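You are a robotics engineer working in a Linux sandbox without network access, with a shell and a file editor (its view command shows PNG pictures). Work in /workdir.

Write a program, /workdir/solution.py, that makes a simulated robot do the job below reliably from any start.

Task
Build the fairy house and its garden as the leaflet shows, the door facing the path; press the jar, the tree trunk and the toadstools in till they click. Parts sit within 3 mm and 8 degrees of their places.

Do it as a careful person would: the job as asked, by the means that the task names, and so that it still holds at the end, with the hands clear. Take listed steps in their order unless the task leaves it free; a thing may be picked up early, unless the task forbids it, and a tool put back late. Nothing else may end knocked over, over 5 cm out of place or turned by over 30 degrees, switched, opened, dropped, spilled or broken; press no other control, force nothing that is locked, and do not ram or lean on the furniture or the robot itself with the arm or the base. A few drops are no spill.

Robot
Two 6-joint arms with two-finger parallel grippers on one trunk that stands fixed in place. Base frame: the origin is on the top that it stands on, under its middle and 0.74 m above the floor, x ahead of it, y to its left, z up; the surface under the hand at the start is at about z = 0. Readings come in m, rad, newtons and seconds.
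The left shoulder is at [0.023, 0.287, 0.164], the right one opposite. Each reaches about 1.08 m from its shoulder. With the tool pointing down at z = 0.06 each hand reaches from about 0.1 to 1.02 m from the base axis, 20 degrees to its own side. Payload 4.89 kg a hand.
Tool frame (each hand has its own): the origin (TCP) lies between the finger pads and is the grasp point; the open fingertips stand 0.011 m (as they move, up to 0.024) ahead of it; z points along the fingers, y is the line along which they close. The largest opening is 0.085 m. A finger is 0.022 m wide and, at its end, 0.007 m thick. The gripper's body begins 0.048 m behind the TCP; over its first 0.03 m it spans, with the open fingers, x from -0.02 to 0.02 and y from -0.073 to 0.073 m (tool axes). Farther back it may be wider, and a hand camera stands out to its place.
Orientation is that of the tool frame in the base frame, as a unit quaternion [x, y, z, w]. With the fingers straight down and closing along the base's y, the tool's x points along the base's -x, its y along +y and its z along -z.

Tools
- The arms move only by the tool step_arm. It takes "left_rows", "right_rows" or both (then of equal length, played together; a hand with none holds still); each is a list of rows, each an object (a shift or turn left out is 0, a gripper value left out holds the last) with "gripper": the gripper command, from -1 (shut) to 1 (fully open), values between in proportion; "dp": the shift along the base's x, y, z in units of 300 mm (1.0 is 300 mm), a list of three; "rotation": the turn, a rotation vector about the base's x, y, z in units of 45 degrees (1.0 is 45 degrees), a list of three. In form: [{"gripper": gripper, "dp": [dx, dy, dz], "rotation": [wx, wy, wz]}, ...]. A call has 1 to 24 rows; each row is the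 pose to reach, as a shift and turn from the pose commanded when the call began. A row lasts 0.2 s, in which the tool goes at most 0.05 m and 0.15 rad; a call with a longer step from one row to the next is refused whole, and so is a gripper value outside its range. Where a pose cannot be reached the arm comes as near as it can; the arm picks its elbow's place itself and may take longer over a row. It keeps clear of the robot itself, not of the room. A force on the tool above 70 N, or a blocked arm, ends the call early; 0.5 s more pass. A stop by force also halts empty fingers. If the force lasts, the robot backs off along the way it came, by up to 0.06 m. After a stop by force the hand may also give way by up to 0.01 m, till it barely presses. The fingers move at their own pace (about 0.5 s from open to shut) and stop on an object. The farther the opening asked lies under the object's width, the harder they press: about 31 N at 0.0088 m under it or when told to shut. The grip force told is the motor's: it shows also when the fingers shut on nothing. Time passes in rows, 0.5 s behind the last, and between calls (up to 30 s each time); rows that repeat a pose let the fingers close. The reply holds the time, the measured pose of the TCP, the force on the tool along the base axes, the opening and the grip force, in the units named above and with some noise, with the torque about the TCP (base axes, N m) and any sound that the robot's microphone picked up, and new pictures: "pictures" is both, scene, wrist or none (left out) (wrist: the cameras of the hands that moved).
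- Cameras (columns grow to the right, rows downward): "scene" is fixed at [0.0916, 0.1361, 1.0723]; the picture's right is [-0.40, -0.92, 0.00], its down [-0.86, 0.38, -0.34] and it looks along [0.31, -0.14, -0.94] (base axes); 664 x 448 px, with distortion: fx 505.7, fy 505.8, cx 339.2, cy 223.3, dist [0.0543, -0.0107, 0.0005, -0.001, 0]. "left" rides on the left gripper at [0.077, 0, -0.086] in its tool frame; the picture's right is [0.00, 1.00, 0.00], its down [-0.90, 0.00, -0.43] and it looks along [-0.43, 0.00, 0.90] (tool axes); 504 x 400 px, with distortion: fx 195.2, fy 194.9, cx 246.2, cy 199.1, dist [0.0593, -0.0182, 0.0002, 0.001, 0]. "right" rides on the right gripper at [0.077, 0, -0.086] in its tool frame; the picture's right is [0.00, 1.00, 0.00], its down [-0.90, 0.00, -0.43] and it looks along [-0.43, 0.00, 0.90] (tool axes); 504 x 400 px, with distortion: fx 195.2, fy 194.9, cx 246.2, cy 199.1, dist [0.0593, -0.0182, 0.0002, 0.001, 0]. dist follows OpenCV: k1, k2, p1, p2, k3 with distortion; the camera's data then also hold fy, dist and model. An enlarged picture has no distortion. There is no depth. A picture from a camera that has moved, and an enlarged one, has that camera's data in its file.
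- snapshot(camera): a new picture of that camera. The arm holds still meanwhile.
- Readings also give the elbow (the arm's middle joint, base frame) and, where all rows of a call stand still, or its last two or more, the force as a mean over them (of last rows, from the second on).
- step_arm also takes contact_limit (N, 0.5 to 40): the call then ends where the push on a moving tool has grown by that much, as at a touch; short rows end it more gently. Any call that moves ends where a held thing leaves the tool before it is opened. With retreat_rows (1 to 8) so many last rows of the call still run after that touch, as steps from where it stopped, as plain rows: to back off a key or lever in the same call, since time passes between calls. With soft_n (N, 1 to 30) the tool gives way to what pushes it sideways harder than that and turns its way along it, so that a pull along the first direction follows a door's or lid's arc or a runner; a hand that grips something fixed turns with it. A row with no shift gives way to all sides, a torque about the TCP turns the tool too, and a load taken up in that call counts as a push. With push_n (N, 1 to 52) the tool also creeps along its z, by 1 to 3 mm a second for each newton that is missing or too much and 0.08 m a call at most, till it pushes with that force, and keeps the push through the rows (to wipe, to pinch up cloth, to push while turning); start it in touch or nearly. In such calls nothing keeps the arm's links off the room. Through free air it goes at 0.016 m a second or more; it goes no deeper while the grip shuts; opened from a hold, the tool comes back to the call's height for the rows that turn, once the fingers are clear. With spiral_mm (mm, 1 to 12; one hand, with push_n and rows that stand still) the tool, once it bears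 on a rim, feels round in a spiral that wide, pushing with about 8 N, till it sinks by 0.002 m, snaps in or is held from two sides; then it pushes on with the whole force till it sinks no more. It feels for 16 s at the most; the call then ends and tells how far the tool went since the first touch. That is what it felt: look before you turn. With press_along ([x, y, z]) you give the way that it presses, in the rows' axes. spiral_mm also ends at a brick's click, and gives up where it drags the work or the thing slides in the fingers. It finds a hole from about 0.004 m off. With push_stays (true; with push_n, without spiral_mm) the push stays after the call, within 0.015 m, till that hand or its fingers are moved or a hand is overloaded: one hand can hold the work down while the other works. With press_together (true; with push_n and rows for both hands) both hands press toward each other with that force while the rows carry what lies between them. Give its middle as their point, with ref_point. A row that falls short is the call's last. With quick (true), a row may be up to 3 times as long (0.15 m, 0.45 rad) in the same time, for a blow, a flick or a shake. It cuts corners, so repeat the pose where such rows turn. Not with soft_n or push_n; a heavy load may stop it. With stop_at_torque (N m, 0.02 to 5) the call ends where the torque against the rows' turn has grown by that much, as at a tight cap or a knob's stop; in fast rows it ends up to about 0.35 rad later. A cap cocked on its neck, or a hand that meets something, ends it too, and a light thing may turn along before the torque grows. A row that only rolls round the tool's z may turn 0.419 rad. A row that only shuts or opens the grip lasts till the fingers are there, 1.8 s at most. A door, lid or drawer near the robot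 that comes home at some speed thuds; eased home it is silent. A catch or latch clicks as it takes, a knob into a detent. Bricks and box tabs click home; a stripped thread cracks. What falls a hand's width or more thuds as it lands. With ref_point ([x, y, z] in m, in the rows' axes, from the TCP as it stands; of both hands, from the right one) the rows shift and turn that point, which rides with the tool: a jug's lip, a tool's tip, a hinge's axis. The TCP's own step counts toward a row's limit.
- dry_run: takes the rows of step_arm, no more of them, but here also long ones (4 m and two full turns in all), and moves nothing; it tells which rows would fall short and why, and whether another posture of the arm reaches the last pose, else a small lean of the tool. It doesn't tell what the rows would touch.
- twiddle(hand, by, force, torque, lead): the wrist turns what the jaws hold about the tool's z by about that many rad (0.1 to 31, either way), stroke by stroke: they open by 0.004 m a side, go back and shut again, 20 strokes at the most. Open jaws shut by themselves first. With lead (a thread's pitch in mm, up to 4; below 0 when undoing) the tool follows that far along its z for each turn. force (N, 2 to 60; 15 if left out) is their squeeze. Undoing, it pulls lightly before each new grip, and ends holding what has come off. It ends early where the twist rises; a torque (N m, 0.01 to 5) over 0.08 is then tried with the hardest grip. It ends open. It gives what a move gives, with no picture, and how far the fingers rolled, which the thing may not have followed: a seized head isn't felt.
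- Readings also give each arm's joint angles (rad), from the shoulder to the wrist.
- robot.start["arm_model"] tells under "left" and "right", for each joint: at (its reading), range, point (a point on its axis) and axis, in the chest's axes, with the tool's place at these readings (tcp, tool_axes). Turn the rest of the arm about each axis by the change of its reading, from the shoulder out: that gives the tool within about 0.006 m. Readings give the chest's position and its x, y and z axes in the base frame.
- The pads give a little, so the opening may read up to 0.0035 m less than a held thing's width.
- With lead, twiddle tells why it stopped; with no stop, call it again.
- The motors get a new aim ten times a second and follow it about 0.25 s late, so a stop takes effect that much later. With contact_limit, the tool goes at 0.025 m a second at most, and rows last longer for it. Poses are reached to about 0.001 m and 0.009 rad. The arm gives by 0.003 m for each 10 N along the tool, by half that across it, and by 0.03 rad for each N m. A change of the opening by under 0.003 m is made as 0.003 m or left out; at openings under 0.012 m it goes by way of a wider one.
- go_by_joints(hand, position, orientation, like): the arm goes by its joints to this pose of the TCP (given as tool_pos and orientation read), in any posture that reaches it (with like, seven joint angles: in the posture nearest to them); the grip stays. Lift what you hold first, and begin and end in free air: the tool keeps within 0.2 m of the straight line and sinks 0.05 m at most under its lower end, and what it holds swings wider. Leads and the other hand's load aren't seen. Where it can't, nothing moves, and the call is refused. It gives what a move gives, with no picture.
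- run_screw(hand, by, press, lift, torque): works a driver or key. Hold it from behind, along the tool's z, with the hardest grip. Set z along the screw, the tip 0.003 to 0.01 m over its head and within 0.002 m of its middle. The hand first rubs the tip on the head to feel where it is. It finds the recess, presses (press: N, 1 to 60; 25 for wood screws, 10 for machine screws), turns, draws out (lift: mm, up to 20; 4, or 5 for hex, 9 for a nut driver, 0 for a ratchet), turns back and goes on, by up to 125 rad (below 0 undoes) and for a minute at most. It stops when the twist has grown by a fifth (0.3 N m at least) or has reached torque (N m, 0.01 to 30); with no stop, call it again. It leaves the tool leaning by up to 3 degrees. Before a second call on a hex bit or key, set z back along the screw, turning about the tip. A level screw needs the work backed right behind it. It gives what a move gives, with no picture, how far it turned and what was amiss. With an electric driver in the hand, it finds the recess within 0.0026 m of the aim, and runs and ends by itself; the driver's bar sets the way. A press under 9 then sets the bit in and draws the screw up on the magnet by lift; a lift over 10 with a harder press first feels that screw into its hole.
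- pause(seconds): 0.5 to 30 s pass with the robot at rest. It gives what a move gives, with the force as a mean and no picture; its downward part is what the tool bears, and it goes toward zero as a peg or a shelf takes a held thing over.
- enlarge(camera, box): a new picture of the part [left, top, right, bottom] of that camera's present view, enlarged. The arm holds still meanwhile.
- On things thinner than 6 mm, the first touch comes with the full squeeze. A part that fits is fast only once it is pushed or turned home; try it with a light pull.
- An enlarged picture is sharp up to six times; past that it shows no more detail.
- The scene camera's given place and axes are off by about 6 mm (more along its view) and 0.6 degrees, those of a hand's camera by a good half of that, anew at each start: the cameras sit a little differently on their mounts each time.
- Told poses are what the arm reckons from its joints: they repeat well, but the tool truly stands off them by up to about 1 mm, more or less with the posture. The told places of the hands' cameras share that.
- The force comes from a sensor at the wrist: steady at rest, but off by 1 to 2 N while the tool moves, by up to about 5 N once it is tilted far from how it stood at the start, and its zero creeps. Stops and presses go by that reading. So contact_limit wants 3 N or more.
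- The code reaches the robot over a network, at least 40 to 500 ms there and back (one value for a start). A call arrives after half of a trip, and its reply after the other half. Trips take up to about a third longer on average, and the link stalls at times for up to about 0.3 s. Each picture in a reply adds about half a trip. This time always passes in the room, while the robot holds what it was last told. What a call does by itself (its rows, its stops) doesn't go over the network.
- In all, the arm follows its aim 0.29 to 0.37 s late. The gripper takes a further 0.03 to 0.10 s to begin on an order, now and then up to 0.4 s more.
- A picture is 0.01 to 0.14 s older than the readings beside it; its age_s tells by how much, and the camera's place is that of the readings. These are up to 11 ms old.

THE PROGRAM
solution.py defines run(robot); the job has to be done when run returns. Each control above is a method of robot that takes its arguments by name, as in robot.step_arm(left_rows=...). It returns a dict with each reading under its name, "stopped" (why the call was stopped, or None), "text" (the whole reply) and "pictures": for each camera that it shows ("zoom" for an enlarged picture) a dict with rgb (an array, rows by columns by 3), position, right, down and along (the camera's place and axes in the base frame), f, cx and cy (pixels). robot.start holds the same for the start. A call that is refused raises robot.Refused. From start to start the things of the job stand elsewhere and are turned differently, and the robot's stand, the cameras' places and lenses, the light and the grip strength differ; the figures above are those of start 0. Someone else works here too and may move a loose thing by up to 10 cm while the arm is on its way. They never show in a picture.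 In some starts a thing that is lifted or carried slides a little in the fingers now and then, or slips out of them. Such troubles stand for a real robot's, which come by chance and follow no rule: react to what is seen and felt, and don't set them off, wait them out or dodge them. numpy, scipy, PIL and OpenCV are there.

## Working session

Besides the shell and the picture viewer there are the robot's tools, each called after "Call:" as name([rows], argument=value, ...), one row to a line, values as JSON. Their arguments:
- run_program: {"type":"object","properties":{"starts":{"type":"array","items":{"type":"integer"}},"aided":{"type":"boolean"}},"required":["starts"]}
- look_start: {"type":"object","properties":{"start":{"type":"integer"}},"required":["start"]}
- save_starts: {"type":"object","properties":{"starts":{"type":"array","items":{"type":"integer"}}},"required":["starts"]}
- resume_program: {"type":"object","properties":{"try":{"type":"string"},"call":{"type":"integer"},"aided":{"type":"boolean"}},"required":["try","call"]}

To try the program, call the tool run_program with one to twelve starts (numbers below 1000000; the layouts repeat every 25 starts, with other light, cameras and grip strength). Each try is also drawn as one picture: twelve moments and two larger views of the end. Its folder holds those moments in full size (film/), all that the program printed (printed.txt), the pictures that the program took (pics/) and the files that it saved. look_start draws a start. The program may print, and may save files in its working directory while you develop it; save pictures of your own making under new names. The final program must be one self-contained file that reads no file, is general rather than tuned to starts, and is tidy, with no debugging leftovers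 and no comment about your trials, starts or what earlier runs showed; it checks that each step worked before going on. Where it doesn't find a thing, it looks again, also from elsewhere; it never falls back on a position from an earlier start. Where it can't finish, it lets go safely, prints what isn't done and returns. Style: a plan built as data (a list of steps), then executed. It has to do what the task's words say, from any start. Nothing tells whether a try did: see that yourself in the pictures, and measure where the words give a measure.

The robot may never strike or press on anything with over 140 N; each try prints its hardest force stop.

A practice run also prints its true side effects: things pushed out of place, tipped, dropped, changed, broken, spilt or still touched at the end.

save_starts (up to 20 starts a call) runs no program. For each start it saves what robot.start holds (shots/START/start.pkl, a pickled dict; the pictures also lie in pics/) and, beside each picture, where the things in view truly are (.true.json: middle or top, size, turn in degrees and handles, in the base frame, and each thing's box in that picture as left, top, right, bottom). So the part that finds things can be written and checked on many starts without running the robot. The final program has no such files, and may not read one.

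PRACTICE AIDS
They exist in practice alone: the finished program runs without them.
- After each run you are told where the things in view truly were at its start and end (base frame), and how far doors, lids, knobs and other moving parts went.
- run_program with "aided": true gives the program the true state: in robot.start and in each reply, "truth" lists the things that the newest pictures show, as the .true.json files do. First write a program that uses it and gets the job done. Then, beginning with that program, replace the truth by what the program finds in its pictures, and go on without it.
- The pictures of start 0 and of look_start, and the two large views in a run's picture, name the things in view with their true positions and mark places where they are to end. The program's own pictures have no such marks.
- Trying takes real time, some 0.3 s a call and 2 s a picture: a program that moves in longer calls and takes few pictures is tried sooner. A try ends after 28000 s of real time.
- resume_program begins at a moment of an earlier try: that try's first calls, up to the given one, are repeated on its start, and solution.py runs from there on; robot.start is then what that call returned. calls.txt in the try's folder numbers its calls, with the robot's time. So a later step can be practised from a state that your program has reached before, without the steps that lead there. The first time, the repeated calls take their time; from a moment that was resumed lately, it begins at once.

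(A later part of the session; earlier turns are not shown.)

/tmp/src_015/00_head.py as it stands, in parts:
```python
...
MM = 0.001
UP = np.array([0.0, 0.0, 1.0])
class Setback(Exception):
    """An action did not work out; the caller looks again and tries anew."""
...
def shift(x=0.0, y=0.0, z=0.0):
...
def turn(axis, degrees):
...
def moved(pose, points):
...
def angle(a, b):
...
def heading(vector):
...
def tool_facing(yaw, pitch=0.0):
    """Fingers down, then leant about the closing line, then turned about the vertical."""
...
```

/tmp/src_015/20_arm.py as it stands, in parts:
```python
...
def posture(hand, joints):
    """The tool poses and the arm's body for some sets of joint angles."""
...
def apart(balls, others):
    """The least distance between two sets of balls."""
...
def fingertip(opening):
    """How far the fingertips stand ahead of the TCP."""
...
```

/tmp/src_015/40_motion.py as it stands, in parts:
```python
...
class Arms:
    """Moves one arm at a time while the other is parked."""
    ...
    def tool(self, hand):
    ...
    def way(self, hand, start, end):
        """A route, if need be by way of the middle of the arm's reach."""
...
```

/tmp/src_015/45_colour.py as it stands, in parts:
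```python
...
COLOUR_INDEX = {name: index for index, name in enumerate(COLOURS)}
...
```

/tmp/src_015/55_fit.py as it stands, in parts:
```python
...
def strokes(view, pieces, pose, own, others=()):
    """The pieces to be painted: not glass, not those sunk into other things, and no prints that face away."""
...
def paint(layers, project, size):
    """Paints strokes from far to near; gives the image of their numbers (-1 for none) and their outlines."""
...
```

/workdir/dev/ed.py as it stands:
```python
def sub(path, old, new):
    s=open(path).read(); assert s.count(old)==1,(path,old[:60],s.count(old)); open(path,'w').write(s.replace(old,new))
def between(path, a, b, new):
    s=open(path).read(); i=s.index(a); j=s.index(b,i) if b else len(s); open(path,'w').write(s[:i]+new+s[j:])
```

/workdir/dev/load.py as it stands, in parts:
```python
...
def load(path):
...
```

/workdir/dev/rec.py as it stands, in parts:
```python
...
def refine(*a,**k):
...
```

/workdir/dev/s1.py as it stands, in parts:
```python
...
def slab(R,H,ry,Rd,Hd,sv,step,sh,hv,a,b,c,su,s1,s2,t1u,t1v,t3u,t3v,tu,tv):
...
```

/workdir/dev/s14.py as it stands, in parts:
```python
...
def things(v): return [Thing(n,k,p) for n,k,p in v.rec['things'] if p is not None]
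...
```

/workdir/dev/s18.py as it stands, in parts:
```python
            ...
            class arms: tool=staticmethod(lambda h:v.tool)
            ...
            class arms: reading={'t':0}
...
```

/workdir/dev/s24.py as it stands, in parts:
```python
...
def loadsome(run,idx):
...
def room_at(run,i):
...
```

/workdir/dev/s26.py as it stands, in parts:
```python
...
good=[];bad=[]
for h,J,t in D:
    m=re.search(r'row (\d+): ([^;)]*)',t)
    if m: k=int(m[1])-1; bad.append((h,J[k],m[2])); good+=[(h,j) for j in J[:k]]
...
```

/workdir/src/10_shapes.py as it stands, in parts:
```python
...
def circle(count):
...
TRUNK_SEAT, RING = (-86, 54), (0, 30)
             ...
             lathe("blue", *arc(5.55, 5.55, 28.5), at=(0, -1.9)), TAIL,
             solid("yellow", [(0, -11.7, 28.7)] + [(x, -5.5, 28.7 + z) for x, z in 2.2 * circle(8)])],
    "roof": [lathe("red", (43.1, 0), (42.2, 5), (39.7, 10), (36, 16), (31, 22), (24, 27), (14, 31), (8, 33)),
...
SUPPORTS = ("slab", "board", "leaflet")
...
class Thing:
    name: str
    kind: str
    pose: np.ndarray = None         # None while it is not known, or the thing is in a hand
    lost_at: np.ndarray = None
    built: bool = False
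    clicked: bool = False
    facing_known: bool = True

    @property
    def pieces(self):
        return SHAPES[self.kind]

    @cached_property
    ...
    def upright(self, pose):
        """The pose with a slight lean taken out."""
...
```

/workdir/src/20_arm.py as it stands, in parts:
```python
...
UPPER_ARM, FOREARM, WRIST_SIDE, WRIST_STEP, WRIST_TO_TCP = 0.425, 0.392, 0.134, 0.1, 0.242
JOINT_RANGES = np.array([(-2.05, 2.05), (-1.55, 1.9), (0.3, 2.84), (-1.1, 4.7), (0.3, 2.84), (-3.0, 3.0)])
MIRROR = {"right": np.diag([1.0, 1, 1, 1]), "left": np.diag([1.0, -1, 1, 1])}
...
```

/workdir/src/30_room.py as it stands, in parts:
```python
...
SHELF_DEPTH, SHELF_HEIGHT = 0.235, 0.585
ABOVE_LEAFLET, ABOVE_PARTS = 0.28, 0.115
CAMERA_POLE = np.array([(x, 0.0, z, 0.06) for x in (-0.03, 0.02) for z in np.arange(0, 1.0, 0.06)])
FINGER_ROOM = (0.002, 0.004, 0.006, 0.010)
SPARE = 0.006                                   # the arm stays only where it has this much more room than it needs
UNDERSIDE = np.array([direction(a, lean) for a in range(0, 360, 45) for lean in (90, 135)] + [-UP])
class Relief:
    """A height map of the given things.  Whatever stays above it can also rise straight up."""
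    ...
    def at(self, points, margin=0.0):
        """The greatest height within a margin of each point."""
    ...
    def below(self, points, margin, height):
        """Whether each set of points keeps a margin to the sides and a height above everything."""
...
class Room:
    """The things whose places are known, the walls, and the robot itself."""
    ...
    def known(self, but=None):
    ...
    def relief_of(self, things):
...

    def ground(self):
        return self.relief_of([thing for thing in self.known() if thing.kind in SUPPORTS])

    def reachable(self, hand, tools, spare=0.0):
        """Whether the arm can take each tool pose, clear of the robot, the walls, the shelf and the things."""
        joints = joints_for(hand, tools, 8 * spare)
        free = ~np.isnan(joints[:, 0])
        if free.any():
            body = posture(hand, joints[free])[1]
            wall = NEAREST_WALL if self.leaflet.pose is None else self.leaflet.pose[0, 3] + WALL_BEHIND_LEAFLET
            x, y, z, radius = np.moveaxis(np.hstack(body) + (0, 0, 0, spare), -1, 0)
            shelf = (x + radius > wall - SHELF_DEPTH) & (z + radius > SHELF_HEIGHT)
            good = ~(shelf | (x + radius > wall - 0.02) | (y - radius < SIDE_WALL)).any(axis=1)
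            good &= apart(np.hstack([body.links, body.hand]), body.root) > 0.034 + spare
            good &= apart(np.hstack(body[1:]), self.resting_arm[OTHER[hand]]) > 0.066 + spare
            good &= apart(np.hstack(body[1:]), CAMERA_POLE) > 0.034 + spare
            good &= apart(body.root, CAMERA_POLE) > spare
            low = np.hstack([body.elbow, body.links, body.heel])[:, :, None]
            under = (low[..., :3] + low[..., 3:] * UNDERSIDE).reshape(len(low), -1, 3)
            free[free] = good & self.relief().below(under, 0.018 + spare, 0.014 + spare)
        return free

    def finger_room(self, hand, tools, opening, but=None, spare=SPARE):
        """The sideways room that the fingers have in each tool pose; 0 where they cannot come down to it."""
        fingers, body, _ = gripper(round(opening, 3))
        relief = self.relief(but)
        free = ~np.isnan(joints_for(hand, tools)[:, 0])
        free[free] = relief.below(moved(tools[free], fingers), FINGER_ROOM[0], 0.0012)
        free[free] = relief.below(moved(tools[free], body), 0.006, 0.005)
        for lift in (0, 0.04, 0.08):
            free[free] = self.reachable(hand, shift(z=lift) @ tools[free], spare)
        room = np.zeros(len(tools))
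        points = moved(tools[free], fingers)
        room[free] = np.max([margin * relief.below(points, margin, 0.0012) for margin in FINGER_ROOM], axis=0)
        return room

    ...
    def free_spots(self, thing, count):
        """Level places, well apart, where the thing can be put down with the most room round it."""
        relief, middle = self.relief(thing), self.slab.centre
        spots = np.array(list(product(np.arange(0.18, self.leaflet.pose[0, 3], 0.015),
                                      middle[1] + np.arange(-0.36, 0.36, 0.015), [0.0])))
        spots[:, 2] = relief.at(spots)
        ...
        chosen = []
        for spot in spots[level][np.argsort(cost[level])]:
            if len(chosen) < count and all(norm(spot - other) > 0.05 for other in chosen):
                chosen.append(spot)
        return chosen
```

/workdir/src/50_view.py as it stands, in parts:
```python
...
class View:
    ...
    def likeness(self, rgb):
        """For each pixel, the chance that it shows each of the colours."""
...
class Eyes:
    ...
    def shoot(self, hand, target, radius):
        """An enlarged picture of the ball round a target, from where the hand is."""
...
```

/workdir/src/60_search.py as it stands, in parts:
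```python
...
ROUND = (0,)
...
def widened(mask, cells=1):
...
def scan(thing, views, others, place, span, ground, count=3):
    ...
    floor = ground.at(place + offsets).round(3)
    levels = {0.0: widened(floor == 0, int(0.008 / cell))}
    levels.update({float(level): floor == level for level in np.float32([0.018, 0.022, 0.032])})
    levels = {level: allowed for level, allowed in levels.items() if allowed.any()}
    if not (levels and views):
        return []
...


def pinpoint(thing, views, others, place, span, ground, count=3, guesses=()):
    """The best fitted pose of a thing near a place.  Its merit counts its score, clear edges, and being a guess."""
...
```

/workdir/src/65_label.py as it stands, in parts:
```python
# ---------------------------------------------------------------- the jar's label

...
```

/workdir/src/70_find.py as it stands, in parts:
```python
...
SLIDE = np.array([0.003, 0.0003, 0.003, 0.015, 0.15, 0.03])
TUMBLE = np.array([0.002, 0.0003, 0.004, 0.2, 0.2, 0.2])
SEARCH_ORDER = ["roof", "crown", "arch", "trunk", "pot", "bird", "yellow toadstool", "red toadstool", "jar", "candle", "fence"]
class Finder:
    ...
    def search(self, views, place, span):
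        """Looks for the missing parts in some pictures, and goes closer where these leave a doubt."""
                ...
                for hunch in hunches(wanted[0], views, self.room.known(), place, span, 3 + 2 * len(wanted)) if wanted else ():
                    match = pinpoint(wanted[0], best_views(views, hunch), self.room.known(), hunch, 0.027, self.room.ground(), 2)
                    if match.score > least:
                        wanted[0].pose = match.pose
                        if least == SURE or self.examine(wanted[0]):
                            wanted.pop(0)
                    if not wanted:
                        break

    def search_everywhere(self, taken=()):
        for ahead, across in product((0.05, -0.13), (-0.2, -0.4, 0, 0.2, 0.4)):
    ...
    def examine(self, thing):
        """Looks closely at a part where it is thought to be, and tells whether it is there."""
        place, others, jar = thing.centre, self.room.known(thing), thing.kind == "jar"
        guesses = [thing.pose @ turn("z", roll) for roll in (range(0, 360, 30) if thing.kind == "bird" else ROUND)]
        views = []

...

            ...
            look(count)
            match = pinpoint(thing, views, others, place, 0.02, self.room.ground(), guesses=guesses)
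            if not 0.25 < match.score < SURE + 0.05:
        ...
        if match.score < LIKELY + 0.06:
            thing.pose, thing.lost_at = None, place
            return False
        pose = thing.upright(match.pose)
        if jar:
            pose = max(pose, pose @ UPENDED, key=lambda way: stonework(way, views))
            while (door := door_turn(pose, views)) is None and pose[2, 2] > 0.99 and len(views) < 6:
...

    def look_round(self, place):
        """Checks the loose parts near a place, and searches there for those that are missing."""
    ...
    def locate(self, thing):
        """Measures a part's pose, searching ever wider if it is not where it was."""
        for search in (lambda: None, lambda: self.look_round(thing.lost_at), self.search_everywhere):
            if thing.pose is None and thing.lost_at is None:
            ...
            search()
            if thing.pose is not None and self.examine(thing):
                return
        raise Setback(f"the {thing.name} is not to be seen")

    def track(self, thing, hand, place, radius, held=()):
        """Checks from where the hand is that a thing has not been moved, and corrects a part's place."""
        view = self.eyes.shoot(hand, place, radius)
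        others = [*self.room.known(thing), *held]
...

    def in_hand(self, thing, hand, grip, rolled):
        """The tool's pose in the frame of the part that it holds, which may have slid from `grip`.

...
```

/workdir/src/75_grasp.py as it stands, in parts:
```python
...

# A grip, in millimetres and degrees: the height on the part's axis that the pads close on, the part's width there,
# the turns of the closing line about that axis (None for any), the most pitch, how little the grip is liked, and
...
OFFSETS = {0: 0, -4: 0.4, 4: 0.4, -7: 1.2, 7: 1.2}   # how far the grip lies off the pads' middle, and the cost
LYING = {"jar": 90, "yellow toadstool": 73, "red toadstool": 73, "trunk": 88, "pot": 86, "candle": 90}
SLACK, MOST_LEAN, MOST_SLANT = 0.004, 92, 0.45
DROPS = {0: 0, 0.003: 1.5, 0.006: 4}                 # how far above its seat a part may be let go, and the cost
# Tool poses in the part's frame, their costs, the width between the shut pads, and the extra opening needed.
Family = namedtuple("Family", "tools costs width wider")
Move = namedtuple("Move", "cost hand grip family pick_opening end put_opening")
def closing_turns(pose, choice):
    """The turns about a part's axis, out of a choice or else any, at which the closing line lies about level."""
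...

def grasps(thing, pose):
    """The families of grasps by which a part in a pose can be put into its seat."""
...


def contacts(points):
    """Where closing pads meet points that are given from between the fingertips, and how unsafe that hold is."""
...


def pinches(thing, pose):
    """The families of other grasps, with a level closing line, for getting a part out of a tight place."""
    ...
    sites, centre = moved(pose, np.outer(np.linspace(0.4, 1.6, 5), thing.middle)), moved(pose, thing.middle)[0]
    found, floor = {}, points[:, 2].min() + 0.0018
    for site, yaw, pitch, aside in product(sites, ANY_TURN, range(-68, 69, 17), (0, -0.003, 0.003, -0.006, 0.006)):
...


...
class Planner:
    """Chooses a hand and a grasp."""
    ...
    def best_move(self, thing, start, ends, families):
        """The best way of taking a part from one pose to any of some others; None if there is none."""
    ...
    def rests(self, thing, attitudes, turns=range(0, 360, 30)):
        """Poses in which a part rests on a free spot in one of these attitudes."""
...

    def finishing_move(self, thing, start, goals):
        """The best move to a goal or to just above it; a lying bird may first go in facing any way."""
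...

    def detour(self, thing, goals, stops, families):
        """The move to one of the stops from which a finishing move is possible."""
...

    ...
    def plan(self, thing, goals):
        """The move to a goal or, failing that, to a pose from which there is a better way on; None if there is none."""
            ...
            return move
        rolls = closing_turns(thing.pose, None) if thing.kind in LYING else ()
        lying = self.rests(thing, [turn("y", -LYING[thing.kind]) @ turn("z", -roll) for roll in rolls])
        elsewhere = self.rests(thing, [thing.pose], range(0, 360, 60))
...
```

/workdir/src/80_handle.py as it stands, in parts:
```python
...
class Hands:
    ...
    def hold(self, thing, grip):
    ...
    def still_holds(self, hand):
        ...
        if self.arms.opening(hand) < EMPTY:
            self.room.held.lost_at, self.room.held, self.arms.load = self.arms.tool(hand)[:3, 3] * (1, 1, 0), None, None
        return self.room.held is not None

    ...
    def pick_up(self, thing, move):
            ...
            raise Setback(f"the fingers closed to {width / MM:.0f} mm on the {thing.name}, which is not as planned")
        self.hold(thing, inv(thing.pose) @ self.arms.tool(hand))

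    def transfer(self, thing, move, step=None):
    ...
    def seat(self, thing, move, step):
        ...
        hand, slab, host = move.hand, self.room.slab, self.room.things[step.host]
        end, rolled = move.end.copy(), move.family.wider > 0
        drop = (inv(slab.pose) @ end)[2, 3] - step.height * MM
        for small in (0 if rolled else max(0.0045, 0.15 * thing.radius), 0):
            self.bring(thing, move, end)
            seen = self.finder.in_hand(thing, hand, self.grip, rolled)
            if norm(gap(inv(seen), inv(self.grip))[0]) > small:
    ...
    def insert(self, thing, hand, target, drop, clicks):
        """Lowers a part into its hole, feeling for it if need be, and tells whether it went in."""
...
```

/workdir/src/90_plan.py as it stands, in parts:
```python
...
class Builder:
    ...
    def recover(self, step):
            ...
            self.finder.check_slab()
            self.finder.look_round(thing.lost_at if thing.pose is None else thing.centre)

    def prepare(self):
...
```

```bash
cd /workdir/dev; cat > s27.py <<'E'
from s26 import *
print('sway',sorted(float(round(j[4],2)) for h,j,w in bad if 'joint' in w))
print('good sway',min(j[4] for h,j in good),max(j[4] for h,j in good))
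n=0
for h,J,t in D:
    m=re.search(r'row (\d+): ([^;)]*)',t)
    if m and (n:=n+1) and (('body' in m[2] and 2.3<abs(J[int(m[1])-1][5])) or 'joint' in m[2] and n%9==0): print(h[0],J[int(m[1])-1].round(2),J[-1].round(2),re.sub(r'\(1 is at the shoulder\)|hand would fall short|the arm would meet the robot.s|another posture of the arm','',t)[5:130])
import glob
st=pickle.load(open(glob.glob('/workdir/shots/*/start.pkl')[0],'rb')); print([(j['range']) for j in st['arm_model']['left']['joints']] if 'joints' in st['arm_model']['left'] else st['arm_model']['left'])
E
python3 s27.py 021_start13 021_start2 | cut -c1-900
```

```text
sway [0.51, 0.91, 0.91, 0.95, 1.0, 1.06, 1.16, 1.19, 1.32, 1.36, 1.37, 1.37, 1.4, 1.42, 1.44, 1.47, 1.47, 1.49, 1.5, 1.52, 1.52, 1.52, 1.52, 1.53, 1.54, 1.54, 1.56, 1.56, 1.56, 1.57, 1.57, 1.57, 1.57, 1.57, 1.57, 1.57, 1.57, 1.57, 1.57, 1.57, 1.57, 1.57, 1.58, 1.58, 1.58, 1.58, 1.58, 1.58, 1.59, 1.59, 1.62, 1.63, 1.63, 1.64, 1.65, 1.66, 1.67, 1.74, 1.77, 1.78, 1.79, 1.81, 1.81, 1.86, 1.89, 1.89, 1.89, 1.93, 1.99, 2.14, 2.17]
good sway 0.3457127386337703 2.6911378642888457
l [ 0.66 -0.64  2.43  2.45  2.14 -2.75] [ 0.66 -0.64  2.43  2.45  2.14 -2.75] : row 24 (row 24: joint 6 at its end ; short by 0.003 m and 0.332 rad;  reaches the last pose)
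r [ 0.35 -0.62  2.31  1.45  2.32 -2.83] [ 0.35 -0.62  2.31  1.45  2.32 -2.83]  : row 24 (row 24:  body; short by 0.002 m and 2.635 rad;  reaches the last pose)
l [-1.68 -0.75  2.18  1.15  1.54  1.52] [-1.9  -0.84  2.21  1.01  1.53  2.15] : row 19, 20, 21, 22, 23, 24 (row 19: joint 6 at its end ; short by 0.004 m and 1.85 rad;  reaches the last pose)
r [ 0.39 -0.91  2.68  1.8   1.63 -2.8 ] [ 0.5  -0.95  2.74  1.81  1.64 -2.99]  : row 22, 24 (row 22:  body; short by 0.014 m and 5.341 rad; no clear posture reaches the last pose from here; it does with 
r [ 0.63 -0.65  2.7   3.21  1.89 -2.76] [ 0.63 -0.65  2.7   3.21  1.89 -2.76]  : row 24 (row 24: joint 6 at its end ; short by 0.003 m and 0.314 rad;  reaches the last pose)
l [-0.87 -0.57  2.19  1.39  2.2   2.43] [-0.87 -0.58  2.2   1.38  2.22  2.57] : row 23 (row 23:  body; short by 0.006 m and 4.573 rad;  reaches the last pose)
l [ 0.46 -0.68  2.26  1.5   1.56 -2.72] [ 0.64 -0.72  2.29  1.48  1.55 -2.99] : row 21, 22, 23, 24 (row 21: joint 6 at its end ; short by 0.003 m and 0.506 rad;  reaches the last pose)
r [-0.42 -0.74  2.05  0.77  1.32  2.74] [-0.41 -0.76  2.05  0.73  1.31  2.89]  : row 23, 24 (row 23:  body; short by 0.005 m and 1.972 rad;  reaches the last pose)
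l [-0.96 -0.49  2.36  1.82  1.86  2.32] [-0.98 -0.51  2.42  1.85  1.91  2.95] : row 20, 21, 22, 23, 24 (row 20: joint 6 at its end ; short by 0.003 m and 0.942 rad;  reaches the last pose)
l [-0.64 -0.53  2.49  1.55  1.83  2.6 ] [-0.62 -0.54  2.53  1.54  1.86  2.91] : row 22 (row 22:  body; short by 0.008 m and 4.311 rad;  reaches the last pose)
l [-0.83  0.1   2.13  1.09  1.72  2.51] [-0.83  0.1   2.13  1.09  1.72  2.51] : row 24 (row 24:  body; short by 0.003 m and 2.985 rad;  reaches the last pose)
l [ 0.44  0.5   1.5   1.04  1.5  -2.79] [ 0.5   0.54  1.48  1.01  1.5  -2.87] : row 23, 24 (row 23: joint 6 at its end ; short by 0.003 m and 0.541 rad;  reaches the last pose)
l [-0.74 -0.43  2.78  2.43  1.5   2.41] [-0.74 -0.43  2.78  2.43  1.5   2.41] : row 24 (row 24:  body; short by 0.002 m and 0.96 rad; no clear posture reaches the last pose from here; it does with the to
l [-1.22 -0.56  2.    0.99  1.19  1.94] [-1.22 -0.56  2.    0.99  1.19  1.94] : row 24 (row 24: joint 6 at its end ; short by 0.002 m and 1.274 rad;  reaches the last pose)
l [-0.86 -0.6   2.16  1.01  1.82  2.39] [-0.86 -0.63  2.17  0.91  1.86  2.85] : row 21 (row 21:  body; short by 0.007 m and 4.276 rad;  reaches the last pose)
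r [ 0.47 -0.55  2.2   0.78  2.32 -2.37] [ 0.52 -0.56  2.21  0.74  2.35 -2.44]  : row 23 (row 23:  body; short by 0.004 m and 3.787 rad;  reaches the last pose)
l [-0.42 -0.7   2.21  1.08  1.47  2.83] [-0.4  -0.72  2.22  1.05  1.46  2.99] : row 23, 24 (row 23:  body; short by 0.004 m and 1.815 rad;  reaches the last pose)
l [-0.79 -0.75  2.15  1.02  1.75  2.44] [-0.78 -0.8   2.17  0.92  1.77  2.91] : row 21 (row 21:  body; short by 0.008 m and 4.328 rad;  reaches the last pose)
r [-1.24 -0.65  2.4   1.73  1.58  1.95] [-1.32 -0.68  2.44  1.73  1.58  2.33]  : row 21, 22, 23, 24 (row 21: joint 6 at its end ; short by 0.003 m and 1.274 rad;  reaches the last pose)
r [-0.76 -0.81  2.4   1.3   1.07  2.33] [-0.76 -0.81  2.4   1.3   1.07  2.33]  : row 24 (row 24:  body; short by 0.002 m and 1.274 rad;  reaches the last pose)
l [-0.67 -0.71  2.04  0.96  1.54  2.56] [-0.66 -0.74  2.04  0.89  1.54  2.87] : row 22, 23, 24 (row 22:  body; short by 0.006 m and 2.932 rad;  reaches the last pose)
l [-0.46 -0.52  2.06  1.64  1.64  2.79] [-0.46 -0.52  2.06  1.64  1.64  2.79] : row 24 (row 24: joint 6 at its end ; short by 0.002 m and 0.401 rad;  reaches the last pose)
r [-0.74 -0.54  2.74  1.81  1.39  2.49] [-0.74 -0.54  2.74  1.81  1.39  2.49]  : row 24 (row 24:  body; short by 0.008 m and 3.787 rad; no clear posture reaches the last pose from here; it does with the 
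r [-0.72 -0.76  2.43  1.47  1.85  2.46] [-0.72 -0.76  2.43  1.47  1.85  2.46]  : row 24 (row 24:  body; short by 0.006 m and 4.992 rad;  reaches the last pose)
{'at': [-0.09146, 0.21834, 0.0, 1.48405, 1.70222, 1.56888, -0.09006], 'range': [[-2.96706, 2.96706], [-1.65806, 1.95477], [0.0, 0.0], [0.03491, 2.86234], [-1.15192, 4.76475], [-2.96706, 2.96706], [-3.05433, 3.05433]], 'point': [[0.06, 0.42, 0.0], [0.0726, 0.2826, 0.0], [0.0726, 0.2826, 0.0], [0.1523, 0.4214, 0.4149], [0.5393, 0.4569, 0.3635], [0.5509, 0.3305, 0.3635], [0.6505, 0.3394, 0.2635]], 'axis': [[0.0, 0.0, -1.0], [-0.0913, 0.9958, 0.0], [0.0, 0.0, 0.0], [-0.0913, 0.9958, 0.0], [0.0913, -0.9958, 0.0], [0.9958, 0.0913, -0.0002], [0.0001, 0.002, 1.0]], 'slides': [False, False, False, False, False, False, False], 'tcp': [0.6505, 0.3391, 0.1214], 'tool_axes': [[-1.0, -0.0014, 0.0001], [-0.0014, 1.0, -0.002], [-0.0001, -0.002, -1.0]]}
```

```bash
cd /workdir/dev; cat > s27.py <<'E'
from s26 import *
B=[]
for h,J,t in D:
    m=re.search(r'row (\d+): ([^;)]*).*?and ([\d.]+) rad',t)
    if m and 'body' in m[2] and float(m[3])<.25: B.append((h,J[int(m[1])-1]))
def feats(L):
    J=np.array([j for h,j in L]); T,b=posture('right',J)
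    return np.c_[apart(np.hstack([b.links,b.hand]),b.root),apart(b.root,CAMERA_POLE),apart(b.hand,b.links[:,:6]),J[:,4],J[:,0],J[:,1],J[:,2]]
np.set_printoptions(suppress=True,linewidth=150)
print(feats(B).round(3)); G=np.vstack([feats(good[i:i+2000]) for i in range(0,len(good),2000)])
print(len(G),[(G[:,0]<x).sum() for x in(.035,.036,.037,.04)],np.sort(G[:,1])[:40:4].round(3),np.sort(G[:,2])[:100:8].round(3),(G[:,3]>2.54).sum(),(G[:,2]<.06).sum())
E
python3 s27.py 021_start13 021_start2 | cut -c1-400
```

```text
[[ 0.077  0.157  0.039  2.653  0.422 -0.734  2.493]
 [ 0.077  0.011  0.172  1.22  -0.713 -0.945  2.492]
 [ 0.036  0.145  0.196  0.739  0.039 -1.14   2.768]
 [ 0.034  0.124  0.099  2.176 -0.317 -0.755  2.777]
 [ 0.048  0.003  0.118  1.698 -0.736 -0.927  2.219]
 [ 0.034  0.152  0.151  1.57  -0.161 -0.555  2.781]
 [ 0.035  0.15   0.143  1.561 -0.119 -0.735  2.775]
 [ 0.067  0.147  0.053  2.595  0.225 -0.56   2.641]
 [ 0.065  0.023  0.154  1.402 -0.681 -0.965  2.315]
 [ 0.094  0.004  0.139  1.581 -0.735 -0.916  2.27 ]
 [ 0.034  0.204  0.11   1.831  0.899 -0.618  2.779]
 [ 0.079  0.175  0.049  2.6    0.653 -0.553  2.468]
 [ 0.102  0.155  0.059  2.557  0.393  0.232  2.142]
 [ 0.107  0.137  0.058  2.585  0.65   0.271  2.07 ]
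 [ 0.077  0.026  0.138  1.571 -0.676 -0.98   2.216]]
33296 [np.int64(8), np.int64(13), np.int64(21), np.int64(42)] [0.004 0.005 0.006 0.007 0.007 0.008 0.008 0.009 0.009 0.01 ] [0.001 0.013 0.022 0.027 0.032 0.035 0.036 0.038 0.04  0.042 0.043 0.044 0.046] 27 213
```

```bash
cd /workdir; cp -r src /tmp/src_019; python3 - <<'E'
import sys; sys.path.insert(0,'dev')
from ed import *
sub('src/20_arm.py','(-1.1, 4.7), (0.3, 2.84), (-3.0, 3.0)','(-1.1, 4.7), (0.3, 2.53), (-3.0, 3.0)')
f='src/30_room.py'
sub(f,'body.root) > 0.034 + spare','body.root) > 0.037 + spare')
sub(f,'apart(body.root, CAMERA_POLE) > spare','apart(body.root, CAMERA_POLE) > 0.03 + spare')
sub(f,'FINGER_ROOM = (0.002, 0.004, 0.006, 0.010)\n','FINGER_ROOM, UNDER_FINGERS = (0.002, 0.004, 0.006, 0.010), 0.0005\n')
sub(f,'FINGER_ROOM[0], 0.0012)','FINGER_ROOM[0], UNDER_FINGERS)')
sub(f,'relief.below(points, margin, 0.0012)','relief.below(points, margin, UNDER_FINGERS)')
sub(f,'''    def ground(self):
        return self.relief_of([thing for thing in self.known() if thing.kind in SUPPORTS])
''','''    def ground(self, place):
        """What a part at a place may rest on: the supports or, high up, what has been built."""
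        return self.relief_of([thing for thing in self.known() if thing.kind in SUPPORTS or thing.built and place[2] > PERCH])

    def settled(self, thing, pose):
        """The pose of a lying part with a slight gap between it and the ground taken out."""
        points = moved(pose, thing.points)
        above = np.min(points[:, 2] - self.ground(points[0]).at(points))
        return shift(z=-above) @ pose if pose[2, 2] < 0.9 and abs(above) < 0.0022 else pose
''')
sub(f,'ABOVE_LEAFLET, ABOVE_PARTS = 0.28, 0.115\n','ABOVE_LEAFLET, ABOVE_PARTS, PERCH = 0.28, 0.115, 0.075\n')
sub(f,'''        for spot in spots[level][np.argsort(cost[level])]:
            if len(chosen) < count and all(norm(spot - other) > 0.05 for other in chosen):
                chosen.append(spot)
''','''        for spot in spots[level][np.argsort(cost[level])]:
            if len(chosen) < count and all(norm(spot - other) > 0.05 for other in [thing.centre, *chosen]):
                chosen.append(spot)
''')
f='src/60_search.py'
sub(f,'''    levels = {0.0: widened(floor == 0, int(0.008 / cell))}
    levels.update({float(level): floor == level for level in np.float32([0.018, 0.022, 0.032])})
    levels = {level: allowed for level, allowed in levels.items() if allowed.any()}
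''','''    levels = {float(level): widened(floor == level, int(0.008 / cell)) if level == 0 else floor == level
              for level in ([floor.max()] if floor.max() > PERCH else np.float32([0, 0.018, 0.022, 0.032])) if level in floor}
''')
f='src/10_shapes.py'
sub(f,'    lost_at: np.ndarray = None\n','    trail: tuple = ()               # the places where to look for it first if it goes missing\n')
sub(f,'[(x, -5.5, 28.7 + z) for x, z in 2.2 * circle(8)]','[(x, -7.1, 28.7 + z) for x, z in 1.7 * circle(8)]')
f='src/65_label.py'
sub(f,"# ---------------------------------------------------------------- the jar's label","# ---------------------------------------------------------------- which way the jar and the bird face")
s=open(f).read().rstrip('\n')+'''


def beak_turn(bird, pose, views):
    """How far the bird must be turned about its axis for its beak, head and tail to cover their colours."""
    turns, cover = np.arange(0, 360, 3), np.zeros(120)
    for view in views:
        chances = view.likeness(view.smooth)
        chances[..., COLOUR_INDEX["yellow"]] += chances[..., COLOUR_INDEX["clay"]]
        for number, degrees in enumerate(turns):
            layers, numbers, _ = paint(strokes(view, bird.pieces, pose @ turn("z", degrees), True), view.project, view.size)
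            for colour, weight in (("blue", 1), ("yellow", 3)):
                mask = np.isin(numbers, [k for k, stroke in enumerate(layers) if stroke.piece.colour == colour])
                cover[number] += weight * np.sum(chances[mask, COLOUR_INDEX[colour]] - 0.3)
    return turns[cover.argmax()]


'''
open(f,'w').write(s)
f='src/70_find.py'
sub(f,'hunch, 0.027, self.room.ground(), 2)','hunch, 0.027, self.room.ground(hunch), 2)')
sub(f,'''        guesses = [thing.pose @ turn("z", roll) for roll in (range(0, 360, 30) if thing.kind == "bird" else ROUND)]
''','')
sub(f,'self.room.ground(), guesses=guesses)','self.room.ground(place), guesses=[thing.pose])')
sub(f,'thing.pose, thing.lost_at = None, place','thing.pose, thing.trail = None, (place,)')
sub(f,'''        pose = thing.upright(match.pose)
        if jar:
''','''        pose = match.pose
        if thing.kind == "bird":
            pose = refine(thing, pose @ turn("z", beak_turn(thing, pose, views)), views, others).pose
            pose = pose @ turn("z", beak_turn(thing, pose, views))
        pose = self.room.settled(thing, thing.upright(pose))
        if jar:
''')
between(f,'        for search in (lambda: None','        raise Setback(f"the {thing.name} is not to be seen")','''        if thing.pose is not None and self.examine(thing):
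            return
        for place in [*thing.trail, None]:
            self.search_everywhere() if place is None else self.look_round(place * (1, 1, 0))
            if thing.pose is not None and self.examine(thing):
                return
''')
f='src/80_handle.py'
sub(f,'''        self.hold(thing, inv(thing.pose) @ self.arms.tool(hand))
''','''        thing.trail = (thing.centre,)
        self.hold(thing, inv(thing.pose) @ self.arms.tool(hand))
''')
sub(f,'''            self.room.held.lost_at, self.room.held, self.arms.load = self.arms.tool(hand)[:3, 3] * (1, 1, 0), None, None
''','''            self.room.held.trail += (self.arms.tool(hand)[:3, 3],)
            self.room.held, self.arms.load = None, None
''')
f='src/90_plan.py'
sub(f,'''            self.finder.look_round(thing.lost_at if thing.pose is None else thing.centre)
''','''            if thing.pose is not None:
                self.finder.look_round(thing.centre)
''')
E
./build.sh dev/rec.py; cd dev; cat > s28.py <<'E'
from s24 import *
import glob,time
for run in sorted(x.split('/')[-1] for x in glob.glob('../runs/01[5-9]_*')):
    try: R=pickle.load(open(f'/workdir/runs/{run}/rec.pkl','rb'))['rec']
    except Exception: continue
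    idx=[i+1 for i,r in enumerate(R) if r['tag']=='examine bird']; groups=[]
    for i in idx:
        if groups and groups[-1][-1]==i-1: groups[-1].append(i)
        else: groups.append([i])
    out=[]
    for g in groups[:6]:
        if g[-1]>=len(R): continue
        V=loadsome(run,g); room=Room([Thing(n,k,p) for n,k,p in R[g[-1]]['things']]); th=room.things['bird']
        tr=[t for t in V[-1].truth or [] if 'bird' in t['name']]
        if th.pose is None or not tr: continue
        others=room.known(th); t0=time.time()
        pose=th.pose@turn('z',float(np.random.randint(360))); pose=pinpoint(th,V,others,th.centre,.02,Relief([t for t in others if t.kind in SUPPORTS]),guesses=[pose]).pose; t1=time.time()
        pose=refine(th,pose@turn('z',beak_turn(th,pose,V)),V,others).pose; pose=pose@turn('z',beak_turn(th,pose,V))
        e=lambda p:(heading(p[:3,0])-tr[0]['yaw']+180)%360-180
        out.append('t%d/%d r%.0f e%.0f(%.0f)'%(tr[0]['tilt'],angle(pose[:3,2],UP),heading(pose[2,:3]) if tr[0]['tilt']>30 else 0,e(pose),e(th.pose)))
    if out: print(run,' | '.join(out),'%.1f %.1f'%(t1-t0,time.time()-t1),flush=True)
E
python3 s28.py
```

```text
1983 solution.py
015_start0 t0/1 r0 e-1(-1) | t0/0 r0 e-1(-1) | t1/0 r0 e0(0) | t0/0 r0 e-1(-0) | t0/0 r0 e0(0) 1.3 1.5
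015_start13 t88/88 r166 e4(2) | t110/109 r-19 e-0(0) | t88/87 r33 e1(1) | t88/89 r149 e3(3) | t88/88 r146 e0(0) 1.5 1.6
015_start2 t107/106 r-169 e-0(-2) | t88/87 r-161 e-2(-2) | t88/88 r132 e0(0) | t3/3 r0 e-0(-0) | t2/3 r0 e-0(-0) 1.5 1.6
015_start5 t0/0 r0 e0(0) | t0/0 r0 e-0(-0) 1.8 1.8
015_start8 t0/0 r0 e-1(-1) | t1/1 r0 e1(1) 1.3 1.4
015_start9 t0/0 r0 e-1(-1) | t1/1 r0 e0(0) 1.6 1.4
016_start11 t0/0 r0 e-0(-0) | t1/1 r0 e0(0) 1.5 1.7
016_start13 t88/87 r169 e-1(-1) | t110/109 r-161 e-0(-134) 1.0 1.2
016_start18 t0/1 r0 e-0(-1) | t1/0 r0 e-0(-0) 1.3 1.6
016_start19 t0/0 r0 e1(1) | t0/0 r0 e0(-0) 0.9 1.1
016_start2 t107/106 r-171 e-7(2) | t107/107 r-169 e-2(-48) | t110/110 r-161 e0(0) | t107/107 r-169 e-2(-36) | t110/109 r-161 e0(1) | t107/107 r-172 e-8(-14) 1.1 1.3
016_start20 t0/0 r0 e0(0) | t0/0 r0 e0(-0) 1.1 1.3
016_start21 t103/103 r168 e-2(-1) | t88/88 r132 e1(1) | t88/87 r130 e-0(-0) | t88/88 r49 e-1(-1) 1.5 1.9
016_start4 t0/0 r0 e-0(-0) | t1/1 r0 e-0(-0) 1.6 1.9
016_start8 t0/0 r0 e-0(-0) | t1/0 r0 e1(0) 1.6 1.7
```

```bash
cd /workdir; python3 - <<'E'
import sys; sys.path.insert(0,'dev')
from ed import *
f='src/75_grasp.py'
between(f,'# A grip, in millimetres','LYING = {','''# The holds of a pad on a spot, with their costs: how far the spot lies off its middle, and behind its tip.
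OFFSETS, DEPTHS = {0: 0, -4: 0.4, 4: 0.4, -7: 1.2, 7: 1.2}, {7: 0, 10: 0.1, 4.5: 0.6, 3: 1.5}
FULL = {(offset, depth): OFFSETS[offset] + DEPTHS[depth] for depth in DEPTHS for offset in OFFSETS}
CORNER = {(offset, 1.5): 0 for offset in (-8.5, -7, 7, 8.5)}

# A grip, in millimetres and degrees: the height on the part's axis that the pads close on, the part's width there,
# the turns of the closing line about that axis (None for any), the most pitch, how little it is liked, and the holds.
Grip = namedtuple("Grip", "height width turns pitch cost holds", defaults=(None, 140, 0, FULL))
ANY_TURN = range(0, 360, 15)
GRIPS = {
    "candle": [Grip(13, 35.8)],
    "jar": [Grip(62, 58, pitch=60), Grip(46, 58, cost=0.2)],
    "yellow toadstool": [Grip(31, 26)],
    "red toadstool": [Grip(31, 26)],
    "trunk": [Grip(42, 14.3), Grip(28, 15.5, cost=0.5)],
    "crown": [Grip(19, 42.8)],
    "bird": [Grip(18.3, 16.3, (70, 80, 90, 100, 110, 250, 260, 270, 280, 290))],
    "roof": [Grip(43, 21, pitch=15)],
    "pot": [Grip(26, 16)],
    "fence": [Grip(32, 6.3, (0, 180), 30), Grip(27, 58, (90, 270), cost=1), Grip(33, 58, (90, 270), 90, 4, CORNER)],
    "arch": [Grip(62, 8.6, (0, 180), 30), Grip(38, 42.6, (90, 270), cost=1), Grip(42, 42.6, (90, 270), 90, 4, CORNER)],
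}
BIRD_NECK = 0.0256
''')
between(f,'def grasps(thing, pose):','def contacts(points):','''def head_grasps(bird, pose):
    """The families of grasps that take a lying bird by its head and beak, with the pads' edges clear of its tail."""
    head = bird.points[bird.points[:, 2] > BIRD_NECK]
    for yaw in closing_turns(pose, None) if pose[2, 2] < 0.5 else ():
        across = head @ turn("z", yaw)[:3, 1]
        width, middle = np.ptp(across), (across.min() + across.max()) / 2
        pitches, depths = np.array(list(product((90, 86, 82), (7.5, 6.5, 5.5)))).T
        tools = [shift(z=BIRD_NECK) @ tool_facing(yaw, pitch) @ shift(0.011, middle, depth * MM - fingertip(width))
                 for pitch, depth in zip(pitches, depths)]
        yield Family(np.array(tools), 8 - depths, width)


def grasps(thing, pose):
    """The families of grasps by which a part in a pose can be put into its seat."""
    for grip in GRIPS[thing.kind]:
        turns, width = closing_turns(pose, grip.turns), grip.width * MM
        pitches = [pitch for pitch in np.arange(-135, 136, 7.5) if abs(pitch) <= grip.pitch]
        aims = np.array([shift(z=grip.height * MM) @ tool_facing(yaw, pitch) for yaw in turns for pitch in pitches])
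        nudges = np.array([shift(offset * MM, 0, depth * MM - fingertip(width)) for offset, depth in grip.holds])
        if len(aims):
            costs = grip.cost + np.tile([*grip.holds.values()], len(aims))
            yield Family((aims[:, None] @ nudges).reshape(-1, 4, 4), costs, width)
    if thing.kind == "bird":
        yield from head_grasps(thing, pose)


''')
sub(f,'"tools costs width wider")','"tools costs width wider", defaults=(0.0,))')
between(f,'    def finishing_move(self','    def detour(self','''    def best_drop(self, thing, start, choices, families):
        """The best move to a pose or to just above it.  `choices` holds lists of poses under their extra costs."""
        best = None
        for (cost, ends), (drop, drop_cost) in product(choices.items(), DROPS.items()):
            if best is None or cost + drop_cost + 1 < best.cost:
                move = self.best_move(thing, start, shift(z=drop) @ np.reshape(ends, (-1, 4, 4)), families)
                if move and (best is None or move.cost + cost + drop_cost < best.cost):
                    best = move._replace(cost=move.cost + cost + drop_cost)
        return best

    def finishing_move(self, thing, start, goals):
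        """The best move to a goal; a lying bird may first go in facing any way."""
        choices = {0: goals}
        if thing.kind == "bird" and start[2, 2] < 0.9:
            choices[1.5] = [goals[0] @ turn("z", yaw) for yaw in ANY_TURN]
        return self.best_drop(thing, start, choices, list(grasps(thing, start)))

    def onto_its_beak(self, bird):
        """A move that rolls the lying bird over until its beak props up its head."""
        attitudes = [turn("y", -tilt) @ turn("z", -roll) for tilt in (88, 95, 102) for roll in (49, 131)]
        return self.best_drop(bird, bird.pose, {0: self.rests(bird, attitudes)}, pinches(bird, bird.pose))

''')
sub(f,'''        rolls = closing_turns(thing.pose, None) if thing.kind in LYING else ()
''','''        if thing.kind == "bird" and thing.pose[2, 2] < 0.5 and (move := self.onto_its_beak(thing)):
            return move
        rolls = closing_turns(thing.pose, None) if thing.kind in LYING else ()
''')
sub(f,'points[:, 2].min() + 0.0018','points[:, 2].min() + 2 * UNDER_FINGERS')
f='src/80_handle.py'
sub(f,'end, rolled = move.end.copy(), move.family.wider > 0\n','end, by_the_head = move.end.copy(), thing.kind == "bird" and move.family.width < 0.016\n')
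sub(f,'(0 if rolled else max','(0 if by_the_head else max')
sub(f,'self.grip, rolled)','self.grip, by_the_head)')
f='src/70_find.py'
between(f,'    def in_hand(self',None,'''    def in_hand(self, thing, hand, grip, by_the_head):
        """The tool's pose in the frame of the part that it holds, which may have slid from `grip`."""
        tool = self.arms.tool(hand)
        pose = tool @ inv(grip)
        view = self.eyes.shoot(hand, moved(pose, thing.middle)[0], thing.radius + 0.012)
        pads = tool @ shift(-0.008 * by_the_head, 0, fingertip(view.opening) - 0.007)
        fit = refine(thing, pose, [view], self.room.known(), SWIVEL if by_the_head else SLIDE, pads,
                     reaches=(4, 3, 2, 1.2, 0.8, 0.6))
        if fit.support < 0.35:
            raise Setback(f"the {thing.name} has slid in the fingers")
        seen = inv(fit.pose) @ tool
        return turn("z", heading(grip[:3, 1]) - heading(seen[:3, 1])) @ seen


''')
sub(f,'TUMBLE = np.array([0.002, 0.0003, 0.004, 0.2, 0.2, 0.2])','SWIVEL = np.array([0.001, 0.0005, 0.001, 0.1, 0.05, 0.15])')
E
./build.sh dev/rec.py; cd dev; cat > s29.py <<'E'
from s24 import *
import time
class Rb: start={}
for run,i in (('016_start21',126),('016_start2',83),('016_start13',102)):
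    room=room_at(run,i); arms=Arms(Rb,room); arms.active='left'; pl=Planner(arms); th=room.things['bird']; c=th.centre; hd=heading(th.pose[:3,2])
    seat=room.slab.pose@shift(*np.r_[TRUNK_SEAT,89]*MM)
    for tilt,roll in ((88,49),(88,132),(88,147),(88,168),(88,-161),(103,168),(107,-169),(110,-161),(110,-19)):
        A=turn('z',hd+180)@turn('y',-tilt)@turn('z',-roll); A=shift(*-moved(A,th.middle)[0])@A; th.pose=shift(c[0],c[1],-moved(A,th.points)[:,2].min())@A
        t=time.time(); m=pl.plan(th,[seat])
        if m is None: print(run,tilt,roll,None); continue
        print(run,tilt,roll,m.hand,'cost %.1f w %.1f+%.0f open %.0f'%(m.cost,m.family.width*1000,m.family.wider*1000,m.pick_opening*1000),'lean %.0f/%.0f'%tuple(angle((p@m.grip)[:3,2],-UP) for p in(th.pose,m.end)),'closing vs axis %.0f'%angle(m.grip[:3,1],UP),'end tilt %.0f roll %.0f low %.1f'%(angle(m.end[:3,2],UP),heading(m.end[2,:3]),1000*moved(m.end,th.points)[:,2].min()),'%.0fs'%(time.time()-t),flush=True)
E
python3 s29.py
```

```text
2005 solution.py
016_start21 88 49 left cost 6.7 w 12.0+0 open 26 lean 2/86 closing vs axis 90 end tilt 0 roll 107 low 89.0 1s
016_start21 88 132 left cost 7.1 w 12.1+0 open 26 lean 2/90 closing vs axis 90 end tilt 0 roll -163 low 89.0 0s
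016_start21 88 147 left cost 5.6 w 13.8+0 open 28 lean 2/90 closing vs axis 90 end tilt 0 roll -133 low 89.0 0s
016_start21 88 168 left cost 5.6 w 15.1+0 open 29 lean 2/90 closing vs axis 90 end tilt 0 roll -133 low 89.0 0s
016_start21 88 -161 left cost 7.1 w 14.8+0 open 29 lean 2/90 closing vs axis 90 end tilt 0 roll -103 low 89.0 0s
016_start21 103 168 left cost 10.4 w 24.0+4 open 34 lean 0/40 closing vs axis 32 end tilt 88 roll 131 low 18.0 5s
016_start21 107 -169 left cost 13.9 w 24.0+4 open 34 lean 0/62 closing vs axis 34 end tilt 88 roll 131 low 21.0 2s
016_start21 110 -161 left cost 15.9 w 24.0+4 open 34 lean 0/70 closing vs axis 36 end tilt 88 roll 131 low 21.0 2s
016_start21 110 -19 left cost 3.0 w 22.0+4 open 34 lean 0/0 closing vs axis 104 end tilt 110 roll -19 low 18.0 24s
016_start2 88 49 left cost 9.4 w 22.0+4 open 32 lean 51/51 closing vs axis 45 end tilt 88 roll 49 low 18.0 5s
016_start2 88 132 left cost 11.1 w 20.0+4 open 32 lean 51/51 closing vs axis 75 end tilt 88 roll 131 low 18.0 7s
016_start2 88 147 left cost 9.1 w 22.0+4 open 34 lean 51/71 closing vs axis 60 end tilt 102 roll 131 low 18.0 5s
016_start2 88 168 left cost 5.5 w 22.0+4 open 32 lean 34/34 closing vs axis 105 end tilt 88 roll 168 low 18.0 7s
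016_start2 88 -161 left cost 6.5 w 22.0+4 open 32 lean 51/51 closing vs axis 60 end tilt 88 roll -161 low 18.0 7s
016_start2 103 168 left cost 5.7 w 22.0+4 open 32 lean 34/34 closing vs axis 105 end tilt 103 roll 168 low 18.0 14s
016_start2 107 -169 left cost 6.0 w 22.0+4 open 32 lean 51/51 closing vs axis 76 end tilt 107 roll -169 low 18.0 13s
016_start2 110 -161 left cost 5.4 w 22.0+4 open 34 lean 51/51 closing vs axis 76 end tilt 110 roll -161 low 18.0 9s
016_start2 110 -19 left cost 6.6 w 22.0+4 open 32 lean 51/51 closing vs axis 104 end tilt 110 roll -19 low 18.0 14s
016_start13 88 49 left cost 8.1 w 20.0+4 open 30 lean 17/17 closing vs axis 120 end tilt 88 roll 49 low 18.0 4s
016_start13 88 132 left cost 8.9 w 26.0+4 open 36 lean 17/18 closing vs axis 45 end tilt 88 roll 131 low 18.0 8s
016_start13 88 147 left cost 10.8 w 22.0+4 open 32 lean 17/38 closing vs axis 120 end tilt 102 roll 131 low 3.0 4s
016_start13 88 168 left cost 14.3 w 28.0+4 open 38 lean 17/55 closing vs axis 45 end tilt 102 roll 131 low 21.0 3s
016_start13 88 -161 left cost 8.5 w 18.0+4 open 28 lean 51/51 closing vs axis 120 end tilt 88 roll -161 low 18.0 6s
016_start13 103 168 left cost 18.2 w 28.0+4 open 40 lean 34/65 closing vs axis 46 end tilt 102 roll 131 low 24.0 3s
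016_start13 107 -169 left cost 9.8 w 28.0+4 open 40 lean 17/17 closing vs axis 47 end tilt 107 roll -169 low 18.0 10s
016_start13 110 -161 left cost 9.3 w 16.0+4 open 26 lean 34/34 closing vs axis 104 end tilt 110 roll -161 low 18.0 6s
016_start13 110 -19 left cost 18.3 w 32.0+4 open 42 lean 68/19 closing vs axis 36 end tilt 88 roll 49 low 24.0 2s
```

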